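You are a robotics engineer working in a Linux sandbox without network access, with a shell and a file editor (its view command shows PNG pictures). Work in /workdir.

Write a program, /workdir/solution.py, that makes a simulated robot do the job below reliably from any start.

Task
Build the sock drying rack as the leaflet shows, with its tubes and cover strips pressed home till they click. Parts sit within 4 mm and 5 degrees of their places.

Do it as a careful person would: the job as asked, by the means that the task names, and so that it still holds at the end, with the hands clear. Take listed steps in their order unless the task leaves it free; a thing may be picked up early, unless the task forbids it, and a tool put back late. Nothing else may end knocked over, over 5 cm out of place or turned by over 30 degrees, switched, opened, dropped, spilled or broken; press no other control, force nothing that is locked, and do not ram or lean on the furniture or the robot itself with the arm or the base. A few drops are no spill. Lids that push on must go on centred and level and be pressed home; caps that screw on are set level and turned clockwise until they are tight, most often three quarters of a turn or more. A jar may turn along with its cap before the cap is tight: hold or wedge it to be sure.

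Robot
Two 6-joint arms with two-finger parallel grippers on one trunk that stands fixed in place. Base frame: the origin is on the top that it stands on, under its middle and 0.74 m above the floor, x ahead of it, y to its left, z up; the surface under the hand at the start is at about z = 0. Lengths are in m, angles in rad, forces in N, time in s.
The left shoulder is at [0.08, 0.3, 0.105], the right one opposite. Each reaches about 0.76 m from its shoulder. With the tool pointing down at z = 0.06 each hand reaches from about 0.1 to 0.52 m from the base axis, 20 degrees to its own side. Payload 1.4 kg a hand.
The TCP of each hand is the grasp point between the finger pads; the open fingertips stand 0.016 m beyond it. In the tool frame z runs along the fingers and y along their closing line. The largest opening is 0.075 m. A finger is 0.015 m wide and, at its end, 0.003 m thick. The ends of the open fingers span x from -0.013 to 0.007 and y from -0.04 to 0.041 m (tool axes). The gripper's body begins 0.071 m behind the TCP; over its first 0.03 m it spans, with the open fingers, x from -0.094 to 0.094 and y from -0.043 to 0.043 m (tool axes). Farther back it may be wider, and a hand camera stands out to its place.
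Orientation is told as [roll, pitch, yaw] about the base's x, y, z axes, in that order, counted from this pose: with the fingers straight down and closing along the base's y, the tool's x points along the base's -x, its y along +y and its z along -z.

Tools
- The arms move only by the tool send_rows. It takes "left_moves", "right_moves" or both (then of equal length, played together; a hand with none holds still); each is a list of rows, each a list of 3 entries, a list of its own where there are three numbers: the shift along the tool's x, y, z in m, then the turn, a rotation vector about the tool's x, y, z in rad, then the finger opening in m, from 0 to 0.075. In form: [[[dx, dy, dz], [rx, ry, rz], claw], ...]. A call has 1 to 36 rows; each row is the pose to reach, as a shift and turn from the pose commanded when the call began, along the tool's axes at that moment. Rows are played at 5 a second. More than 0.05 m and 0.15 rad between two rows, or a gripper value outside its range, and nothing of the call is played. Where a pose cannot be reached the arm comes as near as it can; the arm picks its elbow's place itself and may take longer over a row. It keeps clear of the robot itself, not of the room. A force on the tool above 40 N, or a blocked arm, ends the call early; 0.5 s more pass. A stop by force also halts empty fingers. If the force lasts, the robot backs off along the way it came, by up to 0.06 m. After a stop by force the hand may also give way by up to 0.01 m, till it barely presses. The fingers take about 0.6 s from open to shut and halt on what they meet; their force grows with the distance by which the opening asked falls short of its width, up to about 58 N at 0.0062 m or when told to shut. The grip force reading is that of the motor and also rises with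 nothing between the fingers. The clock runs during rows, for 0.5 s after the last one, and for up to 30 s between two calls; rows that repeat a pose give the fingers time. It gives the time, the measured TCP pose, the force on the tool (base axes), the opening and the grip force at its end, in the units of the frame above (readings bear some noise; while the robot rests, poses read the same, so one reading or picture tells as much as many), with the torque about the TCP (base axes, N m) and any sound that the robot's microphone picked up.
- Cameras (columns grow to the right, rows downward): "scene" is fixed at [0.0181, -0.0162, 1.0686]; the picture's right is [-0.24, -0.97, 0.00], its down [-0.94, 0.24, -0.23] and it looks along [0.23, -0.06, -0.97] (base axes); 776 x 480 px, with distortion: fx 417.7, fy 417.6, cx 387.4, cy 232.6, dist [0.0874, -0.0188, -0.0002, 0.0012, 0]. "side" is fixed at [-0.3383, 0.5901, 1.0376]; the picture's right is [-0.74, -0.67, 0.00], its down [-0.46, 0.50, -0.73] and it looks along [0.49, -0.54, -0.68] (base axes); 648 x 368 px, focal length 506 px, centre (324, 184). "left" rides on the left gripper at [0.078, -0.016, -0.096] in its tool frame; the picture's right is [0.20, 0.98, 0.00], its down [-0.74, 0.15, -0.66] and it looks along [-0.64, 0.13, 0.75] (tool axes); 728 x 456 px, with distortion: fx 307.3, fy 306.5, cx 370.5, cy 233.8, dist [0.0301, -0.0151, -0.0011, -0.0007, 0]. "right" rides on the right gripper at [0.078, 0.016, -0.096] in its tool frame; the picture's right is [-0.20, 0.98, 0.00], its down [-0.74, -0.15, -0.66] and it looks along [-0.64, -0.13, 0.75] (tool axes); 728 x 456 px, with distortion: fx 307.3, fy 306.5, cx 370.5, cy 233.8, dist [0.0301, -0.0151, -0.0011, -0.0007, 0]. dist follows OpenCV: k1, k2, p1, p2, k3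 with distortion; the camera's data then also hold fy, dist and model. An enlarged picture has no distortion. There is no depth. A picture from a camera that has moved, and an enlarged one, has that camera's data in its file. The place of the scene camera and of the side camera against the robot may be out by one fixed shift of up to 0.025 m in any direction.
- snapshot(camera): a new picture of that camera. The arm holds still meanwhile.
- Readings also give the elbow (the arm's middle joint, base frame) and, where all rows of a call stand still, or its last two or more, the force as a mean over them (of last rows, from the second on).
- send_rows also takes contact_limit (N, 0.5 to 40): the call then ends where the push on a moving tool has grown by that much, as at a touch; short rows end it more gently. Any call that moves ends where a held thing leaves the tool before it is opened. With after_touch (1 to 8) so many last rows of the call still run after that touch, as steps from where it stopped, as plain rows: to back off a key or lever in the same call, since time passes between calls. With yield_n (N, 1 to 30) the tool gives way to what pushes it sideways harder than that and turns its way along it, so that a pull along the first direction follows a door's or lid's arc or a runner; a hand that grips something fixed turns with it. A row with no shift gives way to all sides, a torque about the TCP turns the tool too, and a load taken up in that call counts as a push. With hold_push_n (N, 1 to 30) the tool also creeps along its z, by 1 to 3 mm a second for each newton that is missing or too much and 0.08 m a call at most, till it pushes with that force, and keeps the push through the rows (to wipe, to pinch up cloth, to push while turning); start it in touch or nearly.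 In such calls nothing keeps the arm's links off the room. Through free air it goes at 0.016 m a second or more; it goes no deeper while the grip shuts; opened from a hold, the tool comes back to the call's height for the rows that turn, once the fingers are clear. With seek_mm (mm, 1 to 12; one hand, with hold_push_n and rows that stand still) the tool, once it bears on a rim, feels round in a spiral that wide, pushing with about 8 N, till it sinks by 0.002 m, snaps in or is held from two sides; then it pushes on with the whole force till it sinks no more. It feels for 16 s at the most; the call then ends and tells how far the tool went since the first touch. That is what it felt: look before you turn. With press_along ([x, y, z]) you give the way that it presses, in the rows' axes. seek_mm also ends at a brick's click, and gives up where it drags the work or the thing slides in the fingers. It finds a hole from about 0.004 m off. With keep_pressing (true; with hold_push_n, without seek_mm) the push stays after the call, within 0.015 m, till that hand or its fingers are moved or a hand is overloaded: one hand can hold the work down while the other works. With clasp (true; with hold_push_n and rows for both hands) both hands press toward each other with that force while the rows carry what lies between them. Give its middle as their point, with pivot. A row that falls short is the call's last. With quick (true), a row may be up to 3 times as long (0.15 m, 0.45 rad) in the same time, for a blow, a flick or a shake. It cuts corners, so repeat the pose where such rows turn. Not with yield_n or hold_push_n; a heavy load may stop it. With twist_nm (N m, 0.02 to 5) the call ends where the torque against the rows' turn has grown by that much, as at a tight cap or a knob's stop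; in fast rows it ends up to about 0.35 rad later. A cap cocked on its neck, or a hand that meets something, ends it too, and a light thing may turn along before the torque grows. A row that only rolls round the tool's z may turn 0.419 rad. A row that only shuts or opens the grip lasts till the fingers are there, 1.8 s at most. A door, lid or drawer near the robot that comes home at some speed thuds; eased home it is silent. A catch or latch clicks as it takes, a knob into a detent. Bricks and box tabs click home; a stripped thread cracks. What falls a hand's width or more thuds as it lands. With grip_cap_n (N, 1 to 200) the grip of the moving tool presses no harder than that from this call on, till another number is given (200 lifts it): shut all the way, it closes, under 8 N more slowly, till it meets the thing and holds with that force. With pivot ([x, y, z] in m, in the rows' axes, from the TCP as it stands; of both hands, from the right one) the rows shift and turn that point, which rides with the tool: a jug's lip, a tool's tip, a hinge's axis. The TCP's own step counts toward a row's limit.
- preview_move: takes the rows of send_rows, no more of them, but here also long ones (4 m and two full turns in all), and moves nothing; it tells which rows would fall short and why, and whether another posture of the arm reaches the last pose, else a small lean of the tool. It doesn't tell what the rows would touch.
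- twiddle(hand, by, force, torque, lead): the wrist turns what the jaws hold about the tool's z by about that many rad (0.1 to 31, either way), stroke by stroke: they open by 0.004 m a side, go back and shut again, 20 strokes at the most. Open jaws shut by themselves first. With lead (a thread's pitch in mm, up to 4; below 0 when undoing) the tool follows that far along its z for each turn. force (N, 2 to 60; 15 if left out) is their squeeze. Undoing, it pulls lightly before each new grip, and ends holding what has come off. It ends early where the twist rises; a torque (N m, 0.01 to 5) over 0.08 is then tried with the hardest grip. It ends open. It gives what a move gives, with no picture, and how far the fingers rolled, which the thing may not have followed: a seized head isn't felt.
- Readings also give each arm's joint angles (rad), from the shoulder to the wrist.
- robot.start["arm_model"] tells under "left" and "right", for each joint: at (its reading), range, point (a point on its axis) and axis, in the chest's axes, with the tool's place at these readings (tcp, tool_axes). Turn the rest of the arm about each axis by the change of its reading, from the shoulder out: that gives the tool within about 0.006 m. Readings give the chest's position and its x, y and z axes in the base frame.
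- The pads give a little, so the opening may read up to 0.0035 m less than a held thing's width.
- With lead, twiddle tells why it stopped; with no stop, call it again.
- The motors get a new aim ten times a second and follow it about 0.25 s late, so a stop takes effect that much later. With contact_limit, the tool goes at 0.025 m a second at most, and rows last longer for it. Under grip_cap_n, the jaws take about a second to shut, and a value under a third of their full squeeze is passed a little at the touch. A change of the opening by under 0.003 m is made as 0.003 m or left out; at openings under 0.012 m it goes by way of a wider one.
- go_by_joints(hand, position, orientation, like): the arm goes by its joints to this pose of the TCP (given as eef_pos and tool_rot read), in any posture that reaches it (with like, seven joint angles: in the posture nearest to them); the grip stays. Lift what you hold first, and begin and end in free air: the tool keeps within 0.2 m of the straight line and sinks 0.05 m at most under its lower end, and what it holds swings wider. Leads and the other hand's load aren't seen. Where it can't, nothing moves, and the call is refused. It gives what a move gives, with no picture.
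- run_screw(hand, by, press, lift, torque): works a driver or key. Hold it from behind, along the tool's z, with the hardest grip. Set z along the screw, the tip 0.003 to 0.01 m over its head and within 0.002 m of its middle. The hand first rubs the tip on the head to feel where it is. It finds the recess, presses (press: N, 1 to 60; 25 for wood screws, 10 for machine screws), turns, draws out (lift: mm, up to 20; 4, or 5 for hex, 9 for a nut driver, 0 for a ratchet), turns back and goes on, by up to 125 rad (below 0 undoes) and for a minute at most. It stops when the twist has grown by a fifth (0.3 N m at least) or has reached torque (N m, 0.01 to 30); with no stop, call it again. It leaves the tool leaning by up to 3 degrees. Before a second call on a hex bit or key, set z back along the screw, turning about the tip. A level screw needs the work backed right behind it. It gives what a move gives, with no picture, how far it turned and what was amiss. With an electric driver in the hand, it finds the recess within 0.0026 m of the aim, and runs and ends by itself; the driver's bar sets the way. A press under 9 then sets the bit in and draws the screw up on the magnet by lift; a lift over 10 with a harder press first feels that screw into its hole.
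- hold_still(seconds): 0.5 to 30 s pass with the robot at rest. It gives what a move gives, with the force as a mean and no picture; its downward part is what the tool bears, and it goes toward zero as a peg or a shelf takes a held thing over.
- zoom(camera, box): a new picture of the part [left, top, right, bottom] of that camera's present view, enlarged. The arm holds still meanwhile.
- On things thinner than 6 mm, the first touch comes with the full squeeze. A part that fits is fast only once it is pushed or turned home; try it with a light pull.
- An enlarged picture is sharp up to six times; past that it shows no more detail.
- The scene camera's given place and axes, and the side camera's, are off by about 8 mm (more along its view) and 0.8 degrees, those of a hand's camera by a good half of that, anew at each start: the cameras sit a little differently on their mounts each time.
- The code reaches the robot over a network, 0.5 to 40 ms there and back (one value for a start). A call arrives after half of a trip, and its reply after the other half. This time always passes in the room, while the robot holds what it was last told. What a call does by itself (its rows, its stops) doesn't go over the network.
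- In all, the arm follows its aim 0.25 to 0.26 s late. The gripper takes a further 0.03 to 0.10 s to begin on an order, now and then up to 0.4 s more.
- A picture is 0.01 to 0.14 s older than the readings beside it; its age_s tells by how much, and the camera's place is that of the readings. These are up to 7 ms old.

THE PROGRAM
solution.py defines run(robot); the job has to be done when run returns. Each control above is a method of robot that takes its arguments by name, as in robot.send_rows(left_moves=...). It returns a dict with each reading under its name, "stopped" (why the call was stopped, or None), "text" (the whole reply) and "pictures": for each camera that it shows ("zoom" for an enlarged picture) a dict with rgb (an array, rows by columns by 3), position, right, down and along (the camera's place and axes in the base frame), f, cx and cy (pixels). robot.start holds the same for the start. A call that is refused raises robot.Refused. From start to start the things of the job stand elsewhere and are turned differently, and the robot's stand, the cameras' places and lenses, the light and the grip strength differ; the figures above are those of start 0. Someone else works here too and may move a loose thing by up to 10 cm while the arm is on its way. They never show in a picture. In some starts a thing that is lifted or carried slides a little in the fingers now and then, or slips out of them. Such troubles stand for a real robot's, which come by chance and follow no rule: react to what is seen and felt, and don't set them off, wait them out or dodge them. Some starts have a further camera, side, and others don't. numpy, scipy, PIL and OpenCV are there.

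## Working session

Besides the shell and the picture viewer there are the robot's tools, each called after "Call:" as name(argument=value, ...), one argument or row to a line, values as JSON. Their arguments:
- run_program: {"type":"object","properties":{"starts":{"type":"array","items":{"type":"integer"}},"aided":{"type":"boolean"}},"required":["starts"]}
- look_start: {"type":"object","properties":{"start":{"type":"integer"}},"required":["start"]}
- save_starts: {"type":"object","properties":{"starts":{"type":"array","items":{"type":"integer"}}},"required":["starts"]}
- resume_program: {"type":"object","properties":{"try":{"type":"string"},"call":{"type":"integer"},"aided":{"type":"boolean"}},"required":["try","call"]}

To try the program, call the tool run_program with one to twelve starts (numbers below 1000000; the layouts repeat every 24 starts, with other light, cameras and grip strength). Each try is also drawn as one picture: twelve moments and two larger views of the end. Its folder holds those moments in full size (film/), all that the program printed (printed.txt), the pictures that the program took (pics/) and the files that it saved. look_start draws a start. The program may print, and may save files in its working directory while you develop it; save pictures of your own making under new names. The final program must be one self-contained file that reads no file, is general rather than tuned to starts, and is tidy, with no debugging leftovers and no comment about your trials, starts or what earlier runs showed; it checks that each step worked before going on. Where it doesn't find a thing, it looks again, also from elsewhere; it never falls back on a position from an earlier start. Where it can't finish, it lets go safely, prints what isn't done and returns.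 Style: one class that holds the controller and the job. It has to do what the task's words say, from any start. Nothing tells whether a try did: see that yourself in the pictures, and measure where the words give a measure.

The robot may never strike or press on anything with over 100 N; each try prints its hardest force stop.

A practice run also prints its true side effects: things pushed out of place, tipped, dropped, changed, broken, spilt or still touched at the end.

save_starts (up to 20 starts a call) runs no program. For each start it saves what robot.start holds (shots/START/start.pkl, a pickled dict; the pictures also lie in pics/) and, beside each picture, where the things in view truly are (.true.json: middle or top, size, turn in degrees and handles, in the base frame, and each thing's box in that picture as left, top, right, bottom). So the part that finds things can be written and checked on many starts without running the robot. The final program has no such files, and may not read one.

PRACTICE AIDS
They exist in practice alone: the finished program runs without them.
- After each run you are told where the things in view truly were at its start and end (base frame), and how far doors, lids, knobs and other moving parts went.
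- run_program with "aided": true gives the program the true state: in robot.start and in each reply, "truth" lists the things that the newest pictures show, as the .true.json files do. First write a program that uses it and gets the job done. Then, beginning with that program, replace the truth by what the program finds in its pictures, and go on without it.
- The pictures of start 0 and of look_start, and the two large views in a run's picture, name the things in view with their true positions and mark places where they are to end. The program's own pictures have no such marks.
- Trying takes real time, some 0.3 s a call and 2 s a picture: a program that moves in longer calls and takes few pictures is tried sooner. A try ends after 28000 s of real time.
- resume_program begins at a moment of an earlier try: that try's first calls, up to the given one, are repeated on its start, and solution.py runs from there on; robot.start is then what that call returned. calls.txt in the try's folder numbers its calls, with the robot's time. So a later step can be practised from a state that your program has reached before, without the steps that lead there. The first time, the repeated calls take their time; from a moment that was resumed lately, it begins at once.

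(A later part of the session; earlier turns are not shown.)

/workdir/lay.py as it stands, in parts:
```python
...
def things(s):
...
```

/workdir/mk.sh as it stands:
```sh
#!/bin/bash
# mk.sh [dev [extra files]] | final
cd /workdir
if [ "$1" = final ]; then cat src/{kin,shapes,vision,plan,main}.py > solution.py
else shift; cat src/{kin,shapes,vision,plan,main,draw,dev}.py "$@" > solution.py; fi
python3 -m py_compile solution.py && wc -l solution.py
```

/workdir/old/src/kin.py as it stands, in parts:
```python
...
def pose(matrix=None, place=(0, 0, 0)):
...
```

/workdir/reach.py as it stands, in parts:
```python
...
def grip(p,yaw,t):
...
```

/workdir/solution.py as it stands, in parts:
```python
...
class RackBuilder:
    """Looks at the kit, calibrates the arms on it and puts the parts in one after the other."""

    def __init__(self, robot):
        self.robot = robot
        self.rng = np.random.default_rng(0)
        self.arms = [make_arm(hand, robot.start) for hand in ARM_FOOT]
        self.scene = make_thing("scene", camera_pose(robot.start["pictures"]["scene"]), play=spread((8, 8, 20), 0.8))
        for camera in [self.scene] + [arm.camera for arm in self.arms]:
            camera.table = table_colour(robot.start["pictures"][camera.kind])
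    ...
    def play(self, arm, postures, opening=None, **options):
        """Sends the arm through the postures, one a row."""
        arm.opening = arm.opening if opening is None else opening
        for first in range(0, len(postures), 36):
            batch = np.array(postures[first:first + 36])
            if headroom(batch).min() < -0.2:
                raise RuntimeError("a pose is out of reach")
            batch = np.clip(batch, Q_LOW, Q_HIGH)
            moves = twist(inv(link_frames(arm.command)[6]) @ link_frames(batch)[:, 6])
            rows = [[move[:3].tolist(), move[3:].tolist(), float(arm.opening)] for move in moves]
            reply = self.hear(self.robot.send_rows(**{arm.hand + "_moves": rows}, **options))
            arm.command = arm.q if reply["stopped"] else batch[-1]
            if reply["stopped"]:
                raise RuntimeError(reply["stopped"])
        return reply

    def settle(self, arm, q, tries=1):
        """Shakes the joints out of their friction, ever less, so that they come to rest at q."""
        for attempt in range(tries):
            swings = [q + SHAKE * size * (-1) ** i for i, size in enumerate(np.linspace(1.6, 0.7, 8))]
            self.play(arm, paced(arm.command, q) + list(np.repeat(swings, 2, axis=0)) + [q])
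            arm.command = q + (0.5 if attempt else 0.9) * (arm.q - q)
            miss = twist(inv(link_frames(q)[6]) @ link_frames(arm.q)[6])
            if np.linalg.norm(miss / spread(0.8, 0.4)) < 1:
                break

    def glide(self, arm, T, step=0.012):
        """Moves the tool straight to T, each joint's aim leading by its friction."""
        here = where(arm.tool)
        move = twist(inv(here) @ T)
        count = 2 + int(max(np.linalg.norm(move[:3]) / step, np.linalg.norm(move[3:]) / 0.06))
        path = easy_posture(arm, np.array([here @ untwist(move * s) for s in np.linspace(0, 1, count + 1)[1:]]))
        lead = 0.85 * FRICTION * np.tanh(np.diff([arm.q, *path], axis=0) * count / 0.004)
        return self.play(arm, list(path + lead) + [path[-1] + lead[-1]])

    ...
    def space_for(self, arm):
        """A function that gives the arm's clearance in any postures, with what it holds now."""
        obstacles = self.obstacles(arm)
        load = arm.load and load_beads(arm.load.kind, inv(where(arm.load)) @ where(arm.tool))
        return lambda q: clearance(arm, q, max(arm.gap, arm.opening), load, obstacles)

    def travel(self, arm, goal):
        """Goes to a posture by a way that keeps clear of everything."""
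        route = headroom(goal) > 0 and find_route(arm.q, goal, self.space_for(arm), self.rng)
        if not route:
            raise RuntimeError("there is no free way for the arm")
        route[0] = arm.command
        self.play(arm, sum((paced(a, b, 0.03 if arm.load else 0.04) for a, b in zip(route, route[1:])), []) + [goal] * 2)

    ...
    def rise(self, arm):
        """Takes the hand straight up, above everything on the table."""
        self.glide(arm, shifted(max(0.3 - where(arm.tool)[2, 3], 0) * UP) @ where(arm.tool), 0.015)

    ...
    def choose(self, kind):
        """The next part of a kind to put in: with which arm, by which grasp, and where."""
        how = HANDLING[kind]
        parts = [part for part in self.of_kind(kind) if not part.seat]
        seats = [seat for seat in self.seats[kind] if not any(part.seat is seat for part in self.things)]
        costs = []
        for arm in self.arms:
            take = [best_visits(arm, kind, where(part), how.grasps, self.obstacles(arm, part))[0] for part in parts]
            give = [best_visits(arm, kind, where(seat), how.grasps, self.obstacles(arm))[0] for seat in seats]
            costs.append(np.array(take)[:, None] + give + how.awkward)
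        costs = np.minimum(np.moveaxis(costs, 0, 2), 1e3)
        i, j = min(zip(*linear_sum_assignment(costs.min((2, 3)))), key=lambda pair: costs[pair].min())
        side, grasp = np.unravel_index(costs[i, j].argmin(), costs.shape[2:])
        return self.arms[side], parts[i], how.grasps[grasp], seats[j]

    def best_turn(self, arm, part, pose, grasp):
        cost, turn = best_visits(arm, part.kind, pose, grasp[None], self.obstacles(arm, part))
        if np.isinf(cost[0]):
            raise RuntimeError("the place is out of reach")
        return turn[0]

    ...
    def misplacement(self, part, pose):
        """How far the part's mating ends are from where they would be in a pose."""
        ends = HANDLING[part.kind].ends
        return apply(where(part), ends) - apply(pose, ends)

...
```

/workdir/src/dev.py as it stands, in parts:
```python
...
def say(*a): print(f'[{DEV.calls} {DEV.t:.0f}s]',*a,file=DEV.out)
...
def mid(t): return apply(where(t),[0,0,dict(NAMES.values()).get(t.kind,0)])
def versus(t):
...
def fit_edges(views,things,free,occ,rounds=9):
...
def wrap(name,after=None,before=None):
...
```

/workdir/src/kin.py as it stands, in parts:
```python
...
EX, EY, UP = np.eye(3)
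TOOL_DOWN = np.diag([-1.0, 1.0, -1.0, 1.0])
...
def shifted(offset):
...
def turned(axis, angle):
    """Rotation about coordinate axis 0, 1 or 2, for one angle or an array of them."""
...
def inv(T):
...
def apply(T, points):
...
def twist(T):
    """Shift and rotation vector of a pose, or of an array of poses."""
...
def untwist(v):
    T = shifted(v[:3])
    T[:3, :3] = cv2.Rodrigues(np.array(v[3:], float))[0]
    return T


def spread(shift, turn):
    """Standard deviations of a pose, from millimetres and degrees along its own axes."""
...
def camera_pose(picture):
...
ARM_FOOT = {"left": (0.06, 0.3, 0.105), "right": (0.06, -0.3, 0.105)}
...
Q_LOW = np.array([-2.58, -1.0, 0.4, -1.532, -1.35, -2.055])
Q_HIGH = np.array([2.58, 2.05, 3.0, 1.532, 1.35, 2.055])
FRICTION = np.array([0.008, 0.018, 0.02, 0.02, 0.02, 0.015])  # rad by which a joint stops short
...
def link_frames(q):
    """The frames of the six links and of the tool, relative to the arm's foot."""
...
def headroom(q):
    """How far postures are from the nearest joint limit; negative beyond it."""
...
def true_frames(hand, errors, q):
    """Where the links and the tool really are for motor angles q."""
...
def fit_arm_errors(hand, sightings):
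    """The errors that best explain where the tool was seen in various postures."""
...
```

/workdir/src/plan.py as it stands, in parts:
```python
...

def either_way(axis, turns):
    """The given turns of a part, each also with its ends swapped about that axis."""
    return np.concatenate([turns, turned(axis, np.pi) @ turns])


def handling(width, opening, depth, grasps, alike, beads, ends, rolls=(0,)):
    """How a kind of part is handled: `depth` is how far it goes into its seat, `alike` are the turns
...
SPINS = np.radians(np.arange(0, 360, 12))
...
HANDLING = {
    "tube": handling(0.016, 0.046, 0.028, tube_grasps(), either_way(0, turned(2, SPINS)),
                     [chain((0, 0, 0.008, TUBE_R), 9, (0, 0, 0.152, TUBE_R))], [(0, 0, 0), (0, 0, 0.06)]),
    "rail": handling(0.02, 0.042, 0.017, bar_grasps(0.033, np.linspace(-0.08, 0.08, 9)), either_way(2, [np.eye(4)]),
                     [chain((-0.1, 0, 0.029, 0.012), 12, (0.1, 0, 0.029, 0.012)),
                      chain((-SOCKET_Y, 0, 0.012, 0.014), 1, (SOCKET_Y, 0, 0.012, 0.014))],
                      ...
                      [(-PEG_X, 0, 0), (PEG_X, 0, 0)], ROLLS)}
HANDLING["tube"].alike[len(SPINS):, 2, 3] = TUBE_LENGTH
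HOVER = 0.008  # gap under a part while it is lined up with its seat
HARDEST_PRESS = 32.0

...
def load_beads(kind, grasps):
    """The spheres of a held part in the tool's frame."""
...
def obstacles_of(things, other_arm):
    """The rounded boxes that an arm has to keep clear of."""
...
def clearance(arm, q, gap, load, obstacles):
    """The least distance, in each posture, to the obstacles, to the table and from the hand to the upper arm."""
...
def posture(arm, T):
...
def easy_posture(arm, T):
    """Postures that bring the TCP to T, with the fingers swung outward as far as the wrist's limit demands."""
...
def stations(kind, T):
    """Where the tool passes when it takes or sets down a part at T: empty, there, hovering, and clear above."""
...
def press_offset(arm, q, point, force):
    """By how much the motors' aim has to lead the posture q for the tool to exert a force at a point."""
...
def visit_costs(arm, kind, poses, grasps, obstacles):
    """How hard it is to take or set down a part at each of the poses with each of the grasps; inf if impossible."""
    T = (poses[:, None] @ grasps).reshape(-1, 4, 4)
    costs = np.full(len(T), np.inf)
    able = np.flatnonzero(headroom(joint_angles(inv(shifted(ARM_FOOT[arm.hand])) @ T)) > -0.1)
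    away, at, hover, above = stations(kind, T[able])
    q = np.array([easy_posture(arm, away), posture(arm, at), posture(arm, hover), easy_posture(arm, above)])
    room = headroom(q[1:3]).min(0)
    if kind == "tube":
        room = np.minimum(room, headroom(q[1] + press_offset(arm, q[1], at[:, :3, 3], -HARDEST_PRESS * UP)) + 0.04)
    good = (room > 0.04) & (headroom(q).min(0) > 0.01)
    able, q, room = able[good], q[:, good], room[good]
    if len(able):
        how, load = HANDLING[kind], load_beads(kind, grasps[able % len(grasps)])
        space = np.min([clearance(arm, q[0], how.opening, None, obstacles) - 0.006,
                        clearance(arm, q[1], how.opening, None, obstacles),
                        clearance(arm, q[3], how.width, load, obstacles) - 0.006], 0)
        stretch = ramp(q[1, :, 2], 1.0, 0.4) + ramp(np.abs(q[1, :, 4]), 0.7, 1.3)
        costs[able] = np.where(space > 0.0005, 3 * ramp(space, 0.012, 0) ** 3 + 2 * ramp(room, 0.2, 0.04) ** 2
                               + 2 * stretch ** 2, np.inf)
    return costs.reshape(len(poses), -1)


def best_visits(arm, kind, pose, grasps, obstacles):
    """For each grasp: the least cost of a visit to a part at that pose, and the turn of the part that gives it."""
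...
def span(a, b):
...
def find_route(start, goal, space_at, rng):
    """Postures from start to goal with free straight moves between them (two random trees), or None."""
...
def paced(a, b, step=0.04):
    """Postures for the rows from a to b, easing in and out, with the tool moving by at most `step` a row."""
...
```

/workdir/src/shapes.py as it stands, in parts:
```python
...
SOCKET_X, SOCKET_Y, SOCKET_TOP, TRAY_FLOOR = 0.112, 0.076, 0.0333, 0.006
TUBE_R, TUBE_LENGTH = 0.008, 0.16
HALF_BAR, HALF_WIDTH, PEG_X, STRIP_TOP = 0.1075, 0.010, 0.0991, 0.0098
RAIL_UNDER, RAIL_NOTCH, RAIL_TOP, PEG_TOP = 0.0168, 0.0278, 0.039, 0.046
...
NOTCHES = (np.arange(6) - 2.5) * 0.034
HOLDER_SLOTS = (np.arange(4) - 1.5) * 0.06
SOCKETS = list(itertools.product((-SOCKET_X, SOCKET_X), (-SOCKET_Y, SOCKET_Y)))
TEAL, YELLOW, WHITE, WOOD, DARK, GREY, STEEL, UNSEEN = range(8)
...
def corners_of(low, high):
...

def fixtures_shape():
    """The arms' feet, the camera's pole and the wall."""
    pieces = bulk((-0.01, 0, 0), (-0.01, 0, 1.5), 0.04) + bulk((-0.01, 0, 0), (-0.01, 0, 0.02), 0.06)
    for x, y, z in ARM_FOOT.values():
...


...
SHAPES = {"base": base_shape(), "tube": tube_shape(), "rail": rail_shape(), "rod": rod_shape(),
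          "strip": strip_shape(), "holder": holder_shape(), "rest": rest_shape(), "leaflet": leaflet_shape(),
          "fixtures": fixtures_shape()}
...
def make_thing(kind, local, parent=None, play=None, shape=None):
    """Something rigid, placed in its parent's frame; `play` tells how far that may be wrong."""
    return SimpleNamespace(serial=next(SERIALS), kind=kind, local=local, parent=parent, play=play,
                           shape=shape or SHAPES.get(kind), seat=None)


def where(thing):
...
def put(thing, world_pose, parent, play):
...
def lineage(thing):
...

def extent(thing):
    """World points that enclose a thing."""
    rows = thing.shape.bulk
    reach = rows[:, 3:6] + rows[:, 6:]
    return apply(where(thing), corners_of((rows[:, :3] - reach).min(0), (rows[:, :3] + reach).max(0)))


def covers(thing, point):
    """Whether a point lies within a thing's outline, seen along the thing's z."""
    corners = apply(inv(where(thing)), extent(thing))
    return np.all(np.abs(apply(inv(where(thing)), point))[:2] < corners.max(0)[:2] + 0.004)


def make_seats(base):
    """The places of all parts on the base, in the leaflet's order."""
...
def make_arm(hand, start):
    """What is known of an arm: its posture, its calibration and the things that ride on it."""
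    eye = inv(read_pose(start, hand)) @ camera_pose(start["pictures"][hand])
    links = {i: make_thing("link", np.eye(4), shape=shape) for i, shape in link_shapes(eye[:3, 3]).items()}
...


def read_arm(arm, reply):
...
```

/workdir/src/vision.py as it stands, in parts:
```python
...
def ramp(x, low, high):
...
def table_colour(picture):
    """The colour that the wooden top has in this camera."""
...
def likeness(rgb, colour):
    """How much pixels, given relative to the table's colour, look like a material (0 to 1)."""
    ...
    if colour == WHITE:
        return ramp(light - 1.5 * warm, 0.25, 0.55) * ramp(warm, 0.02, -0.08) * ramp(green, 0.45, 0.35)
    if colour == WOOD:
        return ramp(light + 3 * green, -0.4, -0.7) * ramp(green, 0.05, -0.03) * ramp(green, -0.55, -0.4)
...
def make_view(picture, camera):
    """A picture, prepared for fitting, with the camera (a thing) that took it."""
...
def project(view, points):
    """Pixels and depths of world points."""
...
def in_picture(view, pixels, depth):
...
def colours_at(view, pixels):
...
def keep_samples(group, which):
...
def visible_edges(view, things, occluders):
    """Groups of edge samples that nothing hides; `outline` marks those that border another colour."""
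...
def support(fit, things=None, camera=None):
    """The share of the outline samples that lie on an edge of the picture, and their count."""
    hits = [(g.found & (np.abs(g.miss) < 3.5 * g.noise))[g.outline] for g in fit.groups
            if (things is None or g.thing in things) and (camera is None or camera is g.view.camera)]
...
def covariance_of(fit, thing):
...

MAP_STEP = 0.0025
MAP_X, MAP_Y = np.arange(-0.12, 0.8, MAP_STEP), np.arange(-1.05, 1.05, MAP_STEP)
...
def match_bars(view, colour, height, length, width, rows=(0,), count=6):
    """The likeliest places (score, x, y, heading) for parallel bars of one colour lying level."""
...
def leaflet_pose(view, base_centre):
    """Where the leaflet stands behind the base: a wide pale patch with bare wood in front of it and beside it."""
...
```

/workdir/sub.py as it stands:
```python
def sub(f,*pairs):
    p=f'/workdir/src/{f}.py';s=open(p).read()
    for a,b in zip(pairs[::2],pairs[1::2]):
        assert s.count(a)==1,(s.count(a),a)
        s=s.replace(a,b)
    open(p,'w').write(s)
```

View /workdir/v/a.png

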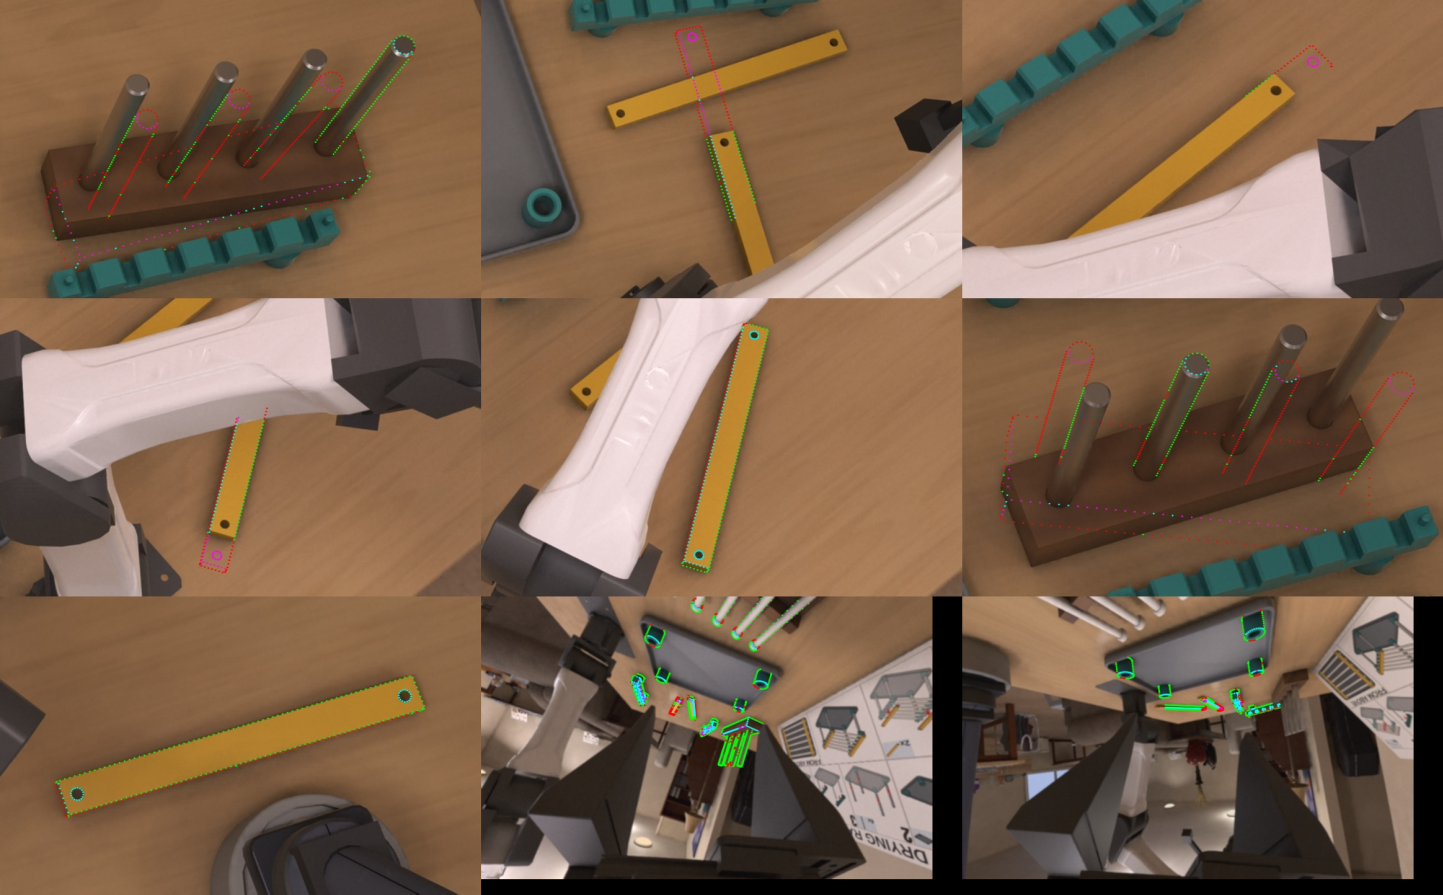

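```bash
cd /workdir && python3 - <<'EOF'
from sub import sub
sub('kin','''    T = shifted(v[:3])
    T[:3, :3] = cv2.Rodrigues(np.array(v[3:], float))[0]
''','''    T = shifted(v[..., :3])
    T[..., :3, :3] = Rotation.from_rotvec(v[..., 3:]).as_matrix()
''')
sub('vision','''        return ramp(light - 1.5 * warm, 0.25, 0.55) * ramp(warm, 0.02, -0.08) * ramp(green, 0.45, 0.35)
''','''        lit = ramp(light - 1.5 * warm, 0.25, 0.55) * ramp(warm, 0.02, -0.08)
        return np.maximum(lit, 0.5 * ramp(green - warm, 0.2, 0.35) * ramp(light, -0.6, -0.3)) * ramp(green, 0.45, 0.35)
''',
'''    hits = [(g.found & (np.abs(g.miss) < 3.5 * g.noise))[g.outline] for g in fit.groups''','''    hits = [g.found[g.outline] for g in fit.groups''',
'''MAP_STEP = 0.0025''','''def motions(x=0, y=0, z=0, pitch=0, yaw=0):
    """A grid of small motions, out to so many millimetres and degrees."""
    limits, steps = spread((x, y, z), (0, pitch, yaw)), spread(2.5, 1.5)
    ranges = [np.arange(-count, count + 1) * step for count, step in zip(np.round(limits / steps), steps)]
    return untwist(np.stack(np.meshgrid(*ranges), -1).reshape(-1, 6))


def align(views, things, mover, candidates, occluders):
    """Gives `mover` that motion which lays the most of the things' outline on borders of their colour."""
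    moves = np.float32(where(mover) @ candidates @ inv(where(mover)))
    score = -2 * np.linalg.norm(twist(candidates) / spread(30, 15), axis=1)
    for g in (g for view in views for g in visible_edges(view, things, occluders) if g.outline.any()):
        keep_samples(g, g.outline)
        sides = apply(where(g.thing), g.points + np.multiply.outer((-0.002, 0.002), g.across)).reshape(-1, 3)
        pixels, depth = project(g.view, np.float32(sides) @ moves[:, :3, :3].transpose(0, 2, 1) + moves[:, None, :3, 3])
        inner, outer = np.split(colours_at(g.view, pixels), 2, axis=1)
        contrast = np.linalg.norm(inner - outer, axis=2) ** 2 * in_picture(g.view, pixels, depth)[:, :len(g.points)]
        score += np.sum(likeness(inner, g.colours[0]) * contrast / (contrast + 0.04), axis=1)
    mover.local = mover.local @ candidates[score.argmax()]


MAP_STEP = 0.0025''')
sub('plan','''HANDLING["tube"].alike[len(SPINS):, 2, 3] = TUBE_LENGTH
''','''HANDLING["tube"].alike[len(SPINS):, 2, 3] = TUBE_LENGTH
HANDLING["spot"] = handling(0, 0, 0.006, fingertip_poses(), turned(2, SPINS), [(0, 0, 0.005, 0)], [(0, 0, 0)])
''','''def either_way(''','''def fingertip_poses():
    """Tool poses that put the corner of the shut fingertips on a spot."""
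    tilt = np.radians(np.arange(5, 56, 5))
    return turned(1, -tilt) @ TOOL_DOWN @ shifted((-0.005, 0, -0.0145)), ((tilt - 0.25) / 0.5) ** 2


def either_way(''','''    if kind == "tube":
        room''','''    if kind in ("tube", "spot"):
        room''')
sub('shapes','''shape=shape or SHAPES.get(kind), seat=None)''','''shape=shape or SHAPES.get(kind), seat=None, clicks=0)''',
'''def extent(thing):
    """World points that enclose a thing."""
    rows = thing.shape.bulk
    reach = rows[:, 3:6] + rows[:, 6:]
    return apply(where(thing), corners_of((rows[:, :3] - reach).min(0), (rows[:, :3] + reach).max(0)))
''','''def bounds(thing, margin=0.0):
    rows = thing.shape.bulk
    reach = rows[:, 3:6] + rows[:, 6:] + margin
    return (rows[:, :3] - reach).min(0), (rows[:, :3] + reach).max(0)


def extent(things, margin=0.0):
    """World points that enclose the things."""
    return np.vstack([apply(where(thing), corners_of(*bounds(thing, margin))) for thing in things])
''','''    corners = apply(inv(where(thing)), extent(thing))
    return np.all(np.abs(apply(inv(where(thing)), point))[:2] < corners.max(0)[:2] + 0.004)
''','''    return np.all(np.abs(apply(inv(where(thing)), point))[:2] < bounds(thing, 0.004)[1][:2])


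def make_kit():
    """All the things of the job, not yet placed."""
    base, rest, holder = (make_thing(kind, np.eye(4)) for kind in ("base", "rest", "holder"))
    return ([base] + [make_thing(kind, np.eye(4)) for kind in ("rail", "rail", "strip", "strip")] + [rest, holder]
            + [make_thing("rod", shifted((0, y, 0.023)), rest) for y in NOTCHES]
            + [make_thing("tube", shifted((x, 0, 0.005)), holder) for x in HOLDER_SLOTS])
''')
EOF
cat > src/main.py <<'EOF'


# ---------------------------------------------------------------- the job

BAR_PATTERNS = {"base": (GREY, 0.01, 0.28, 0.21), "rail": (TEAL, 0.03, 0.215, 0.022),
                "strip": (YELLOW, 0.008, 0.215, 0.02), "rest": (WHITE, 0.024, 0.262, 0.009, NOTCHES),
                "holder": (WOOD, 0.022, 0.23, 0.062), "rod": (WHITE, 0.01, 0.262, 0.009),
                "tube": (GREY, 0.008, 0.16, 0.014)}
LYING = {"rod": shifted(0.007 * UP), "tube": shifted((-TUBE_LENGTH / 2, 0, TUBE_R)) @ turned(1, np.pi / 2)}
PARKING_YAWS = (2.3, 1.1, 0.0)
SHAKE = FRICTION * (1, 1, -1, 1, 1, 1)
IN_HAND = spread((2, 0.4, 2), (0.6, 2, 0.6))
CLICKS = {"tube": 1, "rail": 0, "rod": 0, "strip": 1}


def play_of(thing, shift, turn):
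    """How a resting thing may differ from where it is believed to be, given its looseness sideways."""
    if thing.kind == "tube":
        return spread((shift / 2, shift / 2, 0.3), (1, 1, 0.01))
    if thing.kind == "rod":
        return spread((2 * shift, shift, 0.3), (0.01, 0.1, turn))
    if thing.parent:
        return spread((shift, shift, 0.3), (0.3, 0.1, turn))
    return spread((shift, shift, 0.05), (0.02, 0.02, turn))


class RackBuilder:
    """Looks at the kit, calibrates the arms on it and puts the parts in one after the other."""

    def __init__(self, robot):
        self.robot = robot
        self.rng = np.random.default_rng(0)
        self.arms = [make_arm(hand, robot.start) for hand in ARM_FOOT]
        self.scene = make_thing("scene", camera_pose(robot.start["pictures"]["scene"]), play=spread((8, 8, 20), 0.8))
        for camera in [self.scene] + [arm.camera for arm in self.arms]:
            camera.table = table_colour(robot.start["pictures"][camera.kind])
            camera.view = make_view(robot.start["pictures"][camera.kind], camera)
        self.kit = make_kit()
        self.base = self.kit[0]
        self.seats = make_seats(self.base)
        self.things = [make_thing("fixtures", np.eye(4))]  # all whose place is known
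        self.clicks = 0

    # ------------------------------------------------------------ moving

    def hear(self, reply):
        for arm in self.arms:
            read_arm(arm, reply)
        self.clicks += sum(line.count("snap") + line.count("click")
                           for line in reply["text"].splitlines() if line.startswith("heard"))
        return reply

    def play(self, arm, postures, opening=None):
        """Sends the arm through the postures, one a row."""
        arm.opening = arm.opening if opening is None else opening
        if headroom(np.array(postures)).min() < -0.2:
            raise RuntimeError("a pose is out of reach")
        for first in range(0, len(postures), 36):
            batch = np.clip(postures[first:first + 36], Q_LOW, Q_HIGH)
            moves = twist(inv(link_frames(arm.command)[6]) @ link_frames(batch)[:, 6])
            rows = [[move[:3].tolist(), move[3:].tolist(), float(arm.opening)] for move in moves]
            reply = self.hear(self.robot.send_rows(**{arm.hand + "_moves": rows}))
            arm.command = arm.q if reply["stopped"] else batch[-1]
            if reply["stopped"]:
                raise RuntimeError(reply["stopped"])
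        return reply

    def settle(self, arm, q, tries=1):
        """Shakes the joints out of their friction, ever less, so that they come to rest at q."""
        for attempt in range(tries):
            swings = [q + SHAKE * size * (-1) ** i for i, size in enumerate(np.linspace(1.6, 0.7, 8))]
            self.play(arm, paced(arm.command, q) + list(np.repeat(swings, 2, axis=0)) + [q])
            arm.command = q + 0.6 * (arm.q - q)
            miss = twist(inv(link_frames(q)[6]) @ link_frames(arm.q)[6])
            if np.linalg.norm(miss / spread(1.5, 0.6)) < 1:
                break

    def glide(self, arm, T, step=0.012, within=np.inf):
        """Moves the tool straight to T, each joint's aim leading by its friction."""
        here = where(arm.tool)
        move = twist(inv(here) @ T)
        count = 2 + int(max(np.linalg.norm(move[:3]) / step, np.linalg.norm(move[3:]) / 0.06))
        path = easy_posture(arm, here @ untwist(np.outer(np.linspace(0, 1, count + 1)[1:], move)))
        lead = FRICTION * np.tanh(np.diff([arm.q, *path], axis=0) * count / 0.004)
        reply = self.play(arm, list(path + lead) + [path[-1] + lead[-1]])
        for _ in range(3):
            if np.linalg.norm((where(arm.tool) - T)[:3, 3]) > within:
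                reply = self.play(arm, [arm.command + 0.8 * (path[-1] - arm.q)] * 2)
        return reply

    def other(self, arm):
        return self.arms[arm is self.arms[0]]

    def obstacles(self, arm, but=None):
        return obstacles_of([t for t in self.things if t is not arm.load and t is not but], self.other(arm))

    def space_for(self, arm):
        """A function that gives the arm's clearance in any postures, with what it holds now."""
        obstacles = self.obstacles(arm)
        load = arm.load and load_beads(arm.load.kind, self.grasp_of(arm))
        return lambda q: clearance(arm, q, arm.gap if arm.load else arm.opening, load, obstacles)

    def travel(self, arm, goal):
        """Goes to a posture by a way that keeps clear of everything."""
        route = headroom(goal) > 0 and find_route(arm.q, goal, self.space_for(arm), self.rng)
        if not route:
            raise RuntimeError("there is no free way for the arm")
        route[0] = arm.command
        self.play(arm, sum((paced(a, b, 0.03 if arm.load else 0.04) for a, b in zip(route, route[1:])), []) + [goal] * 2)

    def park(self, arm, yaw=PARKING_YAWS[0]):
        goal = np.array([yaw * np.sign(ARM_FOOT[arm.hand][1]), -0.3, 1.2, 1.3, 0, 0])
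        if span(arm.command, goal) > 0.01:
            self.travel(arm, goal)

    def rise(self, arm):
        """Takes the hand straight up, above everything on the table."""
        self.glide(arm, shifted(max(0.3 - where(arm.tool)[2, 3], 0) * UP) @ where(arm.tool), 0.015)

    # ------------------------------------------------------------ looking

    def snapshot(self, camera):
        camera.view = make_view(self.robot.snapshot(camera=camera.kind)["pictures"][camera.kind], camera)
        return camera.view

    def close_up(self, things, margin=0.015):
        """An enlarged view of some things from above."""
        pixels, size = project(self.scene.view, extent(things, margin))[0], self.scene.view.size
        half = np.clip((np.ptp(pixels, axis=0) / size).max(), 1 / 6, 1) * size / 2
        middle = np.clip((pixels.min(0) + pixels.max(0)) / 2, half, size - half)
        box = np.clip([middle - half, middle + half], 0, size).ravel().tolist()
        return make_view(self.robot.zoom(camera="scene", box=box)["pictures"]["zoom"], self.scene)

    def occluders(self):
        return self.things + [thing for arm in self.arms for thing in [*arm.links.values(), *arm.fingers]]

    def of_kind(self, *kinds):
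        return [thing for thing in self.things if thing.kind in kinds]

    def group_of(self, carrier):
        """A thing with all that it carries."""
        return [thing for thing in self.kit if carrier in lineage(thing)]

    def lose(self, thing):
        """Forgets where a thing is."""
        group = self.group_of(thing)
        self.things = [other for other in self.things if other not in group]
        put(thing, where(thing), None, None)
        thing.seat, thing.clicks = None, 0

    def locate(self, thing):
        """Looks for a thing from above, and returns the close-up that shows it."""
        group, first = self.group_of(thing), len(self.things) == 1
        for score, x, y, heading in match_bars(self.scene.view, *BAR_PATTERNS[thing.kind]):
            rivals = self.of_kind(thing.kind, "rest" if thing.kind == "holder" else None)
            if score < 0.25 or any(covers(other, (x, y, 0)) for other in rivals):
                continue
            thing.local = shifted((x, y, 0)) @ turned(2, heading) @ LYING.get(thing.kind, np.eye(4))
            for part in group:
                part.play = play_of(part, 3, 1.5) if part is thing else play_of(part, 0.5, 0.3)
            view, free = self.close_up(group, 0.03), group + [self.scene] * first
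            unfitted = [part.local for part in free]
            if thing.kind in ("rail", "strip", "holder"):
                align([view], group, thing, motions(x=35, y=12, yaw=18 if thing.kind == "holder" else 5), group)
            fit = fit_edges([view], group, free, self.occluders() + group, 12)
            share, count = support(fit)
            if share > 0.65 and count > 40 and (first or np.diag(covariance_of(fit, thing))[:2].max() < 1e-6):
                self.things += group
                return view
            for part, local in zip(free, unfitted):
                part.local = local
        return None

    def missing(self):
        return [thing for thing in self.kit if thing.parent is None and thing not in self.things]

    def survey(self):
        """Finds all things whose place is unknown; the first time, this also corrects the scene camera's pose."""
        for yaw in PARKING_YAWS:
            if not self.missing():
                break
            for arm in self.arms:
                self.park(arm, yaw)
            self.snapshot(self.scene)
            views = [view for view in map(self.locate, self.missing()) if view]
            if self.of_kind("base") and not self.of_kind("leaflet"):
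                fit_edges(views, self.things, self.things[1:] + [self.scene], self.occluders(), 12)
                self.things.append(make_thing("leaflet", leaflet_pose(self.scene.view, where(self.base)[:3, 3])))

    def inspect(self):
        """Checks from above that all things are where they are believed to be, and finds those that are not."""
        for arm in self.arms:
            self.park(arm)
        self.base.play = play_of(self.base, 0.01, 0.01)
        glance = fit_edges([self.snapshot(self.scene)], self.things, [self.base], self.occluders(), 2)
        for carrier in [thing for thing in self.kit if thing.parent is None and thing in self.things]:
            group = self.group_of(carrier)
            if carrier is self.base or any(self.gone(glance, [thing]) for thing in group):
                free = [thing for thing in group if not thing.clicks]
                for thing in free:
                    thing.play = play_of(thing, 2, 1) if thing is carrier else play_of(thing, 1, 0.5)
                fit = fit_edges([self.close_up(group)], group, free, self.occluders())
                for thing in [carrier] if self.gone(fit, group) else [t for t in group if t.parent and self.gone(fit, [t])]:
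                    self.lose(thing)
        self.survey()

    def gone(self, fit, things):
        """Whether the things should show in a fit's pictures but do so in none."""
        shares = [share for share, count in (support(fit, things, view.camera) for view in fit.views) if count > 20]
        return bool(shares) and max(shares) < 0.5

    def look(self, arm, loose=(), above=None):
        """Fits the tool and the loose things to the hand's picture, and to a close-up from above of some things."""
        views = [self.snapshot(arm.camera)] + ([self.close_up(above)] if above else [])
        known = min(len(arm.sightings), 5)
        arm.tool.play = spread((12, 7, 5, 4, 3, 2)[known], (3.5, 2, 1.2, 0.9, 0.7, 0.5)[known])
        arm.grip.play = IN_HAND
        marks = self.things if known > 2 or loose else self.of_kind("base", "rail", "strip")
        free = [arm.tool, *loose] + [arm.grip] * bool(arm.load)
        fit = fit_edges(views, marks, free, self.occluders(), 9 if known > 3 else 14)
        share, count = support(fit, [t for t in self.things if t is not arm.load], arm.camera)
        covariance = covariance_of(fit, arm.tool)
        if share > 0.65 and count > 40 and np.all(np.diag(covariance) < (0.4 * arm.tool.play) ** 2):
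            arm.sightings.append((arm.q, where(arm.tool), covariance))
            arm.errors = fit_arm_errors(arm.hand, arm.sightings)
        reckoned = true_frames(arm.hand, arm.errors, arm.q)[6]
        arm.bias = inv(reckoned) @ where(arm.tool) if share > 0.5 else np.eye(4)
        arm.tool.local = reckoned @ arm.bias
        return fit

    def viewpoints(self, arm, points, least, distance):
        """Free postures in which the hand's camera sees at least so many of the points within that distance."""
        q = self.rng.uniform((-1.7, -0.7, 0.7, 0.7, -0.7, -1.9), (1.7, 1.0, 2.4, 1.45, 0.7, 1.9), (8000, 6))
        eyes = true_frames(arm.hand, arm.errors, q)[:, 6] @ arm.camera.local
        x, y, z = np.moveaxis((points - eyes[:, None, :3, 3]) @ eyes[:, :3, :3], -1, 0)
        seen = (np.abs(x) < z) & (y > -0.62 * z) & (y < 0.5 * np.abs(x) - 0.15 * z) & (x * x + y * y + z * z < distance ** 2)
        q = q[(seen.sum(1) >= least) & (eyes[:, 2, 3] > 0.15)][:400]
        return q[self.space_for(arm)(q) > 0.06] if len(q) else q

    def calibrate(self, arm):
        """Learns where the camera sits on the hand, then the arm's errors from views of the kit."""
        fit_edges([arm.camera.view], arm.fingers, [arm.camera], arm.fingers, 12)
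        marks = [apply(where(self.base), (x, y, SOCKET_TOP)) for x, y in SOCKETS]
        marks += [where(rail)[:3, 3] for rail in self.of_kind("rail")]
        choices = self.viewpoints(arm, np.array(marks), 4, 0.5)
        for _ in range(min(10, len(choices))):
            novelty = np.min([span(choices, q) for q, _, _ in arm.sightings] or [-span(choices, choices.mean(0))], 0)
            self.travel(arm, choices[novelty.argmax()])
            choices = np.delete(choices, novelty.argmax(), 0)
            self.look(arm)
            if len(arm.sightings) == 5:
                break
        self.park(arm)

    # ------------------------------------------------------------ handling parts

    def choose(self, kind):
        """The next part of a kind to put in: with which arm, by which grasp, and where."""
        how = HANDLING[kind]
        parts = [part for part in self.of_kind(kind) if not part.seat]
        seats = [seat for seat in self.seats[kind] if not any(part.seat is seat for part in self.things)]
        if not parts:
            raise RuntimeError(f"a {kind} is nowhere to be seen")
        costs = []
        for arm in self.arms:
            take = [best_visits(arm, kind, where(part), how.grasps, self.obstacles(arm, part))[0] for part in parts]
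            give = [best_visits(arm, kind, where(seat), how.grasps, self.obstacles(arm))[0] for seat in seats]
            costs.append(np.array(take)[:, None] + give + how.awkward)
        costs = np.minimum(np.moveaxis(costs, 0, 2), 1e3)
        i, j = min(zip(*linear_sum_assignment(costs.min((2, 3)))), key=lambda pair: costs[pair].min())
        side, grasp = np.unravel_index(costs[i, j].argmin(), costs.shape[2:])
        return self.arms[side], parts[i], how.grasps[grasp], seats[j]

    def best_turn(self, arm, part, pose, grasp):
        cost, turn = best_visits(arm, part.kind, pose, grasp[None], self.obstacles(arm, part))
        if np.isinf(cost[0]):
            raise RuntimeError("the place is out of reach")
        return turn[0]

    def grasp_of(self, arm):
        return inv(where(arm.load)) @ where(arm.tool)

    def pick(self, arm, part, grasp):
        how = HANDLING[part.kind]
        hold = self.best_turn(arm, part, where(part), grasp) @ grasp
        arm.opening = how.opening
        ready = easy_posture(arm, stations(part.kind, where(part) @ hold)[0])
        self.travel(arm, ready)
        self.settle(arm, ready)
        part.play = play_of(part, 2, 1)
        if self.gone(self.look(arm, [part], [part]), [part]):
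            raise RuntimeError(f"the {part.kind} is no longer where it was")
        self.glide(arm, where(part) @ hold, within=0.002)
        slip = twist(inv(where(part) @ hold) @ where(arm.tool))
        self.play(arm, [arm.q] * 3, 0)
        if not -0.004 < arm.gap - how.width < 0.003:
            raise RuntimeError(f"the fingers missed the {part.kind}")
        arm.grip.local = np.eye(4)
        put(part, where(arm.tool) @ inv(hold @ untwist(slip * (1, 0, 1, 0, 1, 0))), arm.grip, None)
        arm.load = part
        self.glide(arm, stations(part.kind, where(arm.tool))[3])

    def misplacement(self, part, pose):
        """How far the part's mating ends are from where they would be in a pose."""
        ends = HANDLING[part.kind].ends
        return apply(where(part), ends) - apply(pose, ends)

    def line_up(self, arm, part, seat, turn):
        """Brings the held part to hover exactly over its seat."""
        rack = self.group_of(self.base) + [part]
        self.look(arm, [], rack)
        for attempt in range(6):
            hover = shifted((HANDLING[part.kind].depth + HOVER) * UP) @ where(seat) @ turn
            self.settle(arm, posture(arm, hover @ self.grasp_of(arm)))
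            self.look(arm, [], rack)
            off = np.linalg.norm(self.misplacement(part, where(seat) @ turn)[:, :2], axis=1).max()
            if off < (0.0008 if part.kind == "strip" else 0.0013) + 0.0001 * attempt:
                break

    def press(self, arm, T, point, force):
        q = posture(arm, T)
        aim = q + press_offset(arm, q, point, -force * UP)
        return self.play(arm, paced(arm.command, aim, 0.008) + [aim] * 2)

    def press_home(self, arm, part, T, point):
        """Presses ever harder till it clicks, then eases off."""
        before = self.clicks
        for force in (14, 22, 29, 35):
            self.press(arm, T, point, force)
            if self.clicks > before:
                break
        self.play(arm, paced(arm.command, posture(arm, T), 0.015))
        part.clicks += self.clicks - before

    def place(self, arm, part, seat):
        how = HANDLING[part.kind]
        turn = self.best_turn(arm, part, where(seat), self.grasp_of(arm))
        self.travel(arm, easy_posture(arm, stations(part.kind, where(seat) @ turn @ self.grasp_of(arm))[3]))
        for _ in range(3):
            self.line_up(arm, part, seat, turn)
            T = where(seat) @ turn @ self.grasp_of(arm)
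            self.glide(arm, T, 0.006)
            self.press(arm, T, T[:3, 3], 6)
            if self.misplacement(part, where(seat) @ turn)[:, 2].mean() < 0.6 * how.depth:
                break
            self.glide(arm, stations(part.kind, T)[3])
        else:
            raise RuntimeError(f"the {part.kind} does not go in")
        if part.kind == "tube":
            self.press_home(arm, part, T, where(seat)[:3, 3])
        self.play(arm, paced(arm.command, arm.q, 0.015))
        self.play(arm, [arm.q] * 2, how.opening)
        upright = min(how.alike, key=lambda alike: np.abs(alike - turn).sum())
        put(part, where(seat) @ upright, self.base, spread(1.5, 1))
        arm.load, part.seat = None, seat
        self.glide(arm, stations(part.kind, where(arm.tool))[0])
        self.look(arm, [] if part.clicks else [part], self.group_of(self.base))
        if part.kind == "rail":
            cover = self.seats["strip"][self.seats["rail"].index(seat)]
            put(cover, where(part) @ shifted(RAIL_TOP * UP), part, None)

    def press_strip(self, strip):
        how = HANDLING["spot"]
        for x in (-0.08, 0.08):
            spot = shifted(apply(where(strip.seat), (x, 0, STRIP_TOP)))
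            visits = [best_visits(arm, "spot", spot, how.grasps, self.obstacles(arm, strip)) for arm in self.arms]
            side, grasp = np.unravel_index(np.argmin([cost + how.awkward for cost, _ in visits]), (2, len(how.grasps)))
            arm, T = self.arms[side], spot @ visits[side][1][grasp] @ how.grasps[grasp]
            self.park(self.other(arm))
            arm.opening = 0
            self.travel(arm, easy_posture(arm, stations("spot", T)[3]))
            self.look(arm)
            self.settle(arm, posture(arm, stations("spot", T)[2]), 3)
            self.glide(arm, T, 0.006)
            self.press_home(arm, strip, T, spot[:3, 3])
            self.glide(arm, stations("spot", T)[3])
            self.look(arm, [strip], self.group_of(self.base))

    def recover(self):
        """After a mishap: takes the hands out of the work."""
        for arm in self.arms:
            if arm.load and arm.gap < 0.004:
                self.lose(arm.load)
                arm.load = None
            if where(arm.tool)[2, 3] < 0.25:
                self.play(arm, [arm.q] * 2, None if arm.load else 0.03)
                self.rise(arm)

    def unfinished(self, kind):
        return [part for part in self.kit if part.kind == kind and not part.seat]

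    def build(self):
        for arm in self.arms:
            self.rise(arm)
        self.survey()
        for arm in self.arms:
            self.calibrate(arm)
        mishaps = 0
        for kind in self.seats:
            while self.unfinished(kind) and mishaps < 3:
                self.inspect()
                try:
                    arm, part, grasp, seat = self.choose(kind)
                    self.pick(arm, part, grasp)
                    self.place(arm, part, seat)
                    if kind == "strip":
                        self.press_strip(part)
                except RuntimeError as trouble:
                    print(trouble)
                    mishaps += 1
                    self.recover()
                    if any(arm.load for arm in self.arms):
                        return
        self.inspect()


def run(robot):
    RackBuilder(robot).build()
EOF
python3 - <<'EOF'
from sub import sub
sub('dev',"_run=run\n","""wrap('lose',before=lambda s,t:say('!! LOSE',t.kind,mid(t)*1000))
wrap('locate',lambda s,r,t:say('locate',t.kind,bool(r),versus(t)))
wrap('inspect',lambda s,r:[say('   ',versus(t)) for t in s.group_of(s.base) if t.kind in('strip',)])
wrap('recover',before=lambda s:say('!! TROUBLE',traceback.format_exc().strip().split('\\n')[-1]))
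wrap('press_strip',before=lambda s,t:say('==== PRESS'))
_run=run
""")
EOF
./mk.sh dev
cat > brief.sh <<'EOF'
#!/bin/bash
# brief.sh RUN : one line of events per start
for d in /workdir/runs/$(printf %03d $1)_start*; do echo -n "${d##*/}: "; grep "====\|!!\|TEXT\|Error" $d/log.txt | grep -v "PLACE " | sed -E "s/^\[([0-9]+) [0-9]+s\] /\1 /; s/[0-9]+ ==== PICK (.)[a-z]+ ([a-z]+).*/\1-\2/; s/[0-9]+ ==== PLACED.*/ok/; s/[0-9]+ TEXT send_rows \['heard: snap'\]/*/; s/[0-9]+ ==== PRESS/P/" | cut -c1-170 | tr -s ' ' | tr '\n' ' '; echo; done
EOF
chmod +x brief.sh
```

```text
1459 solution.py
```

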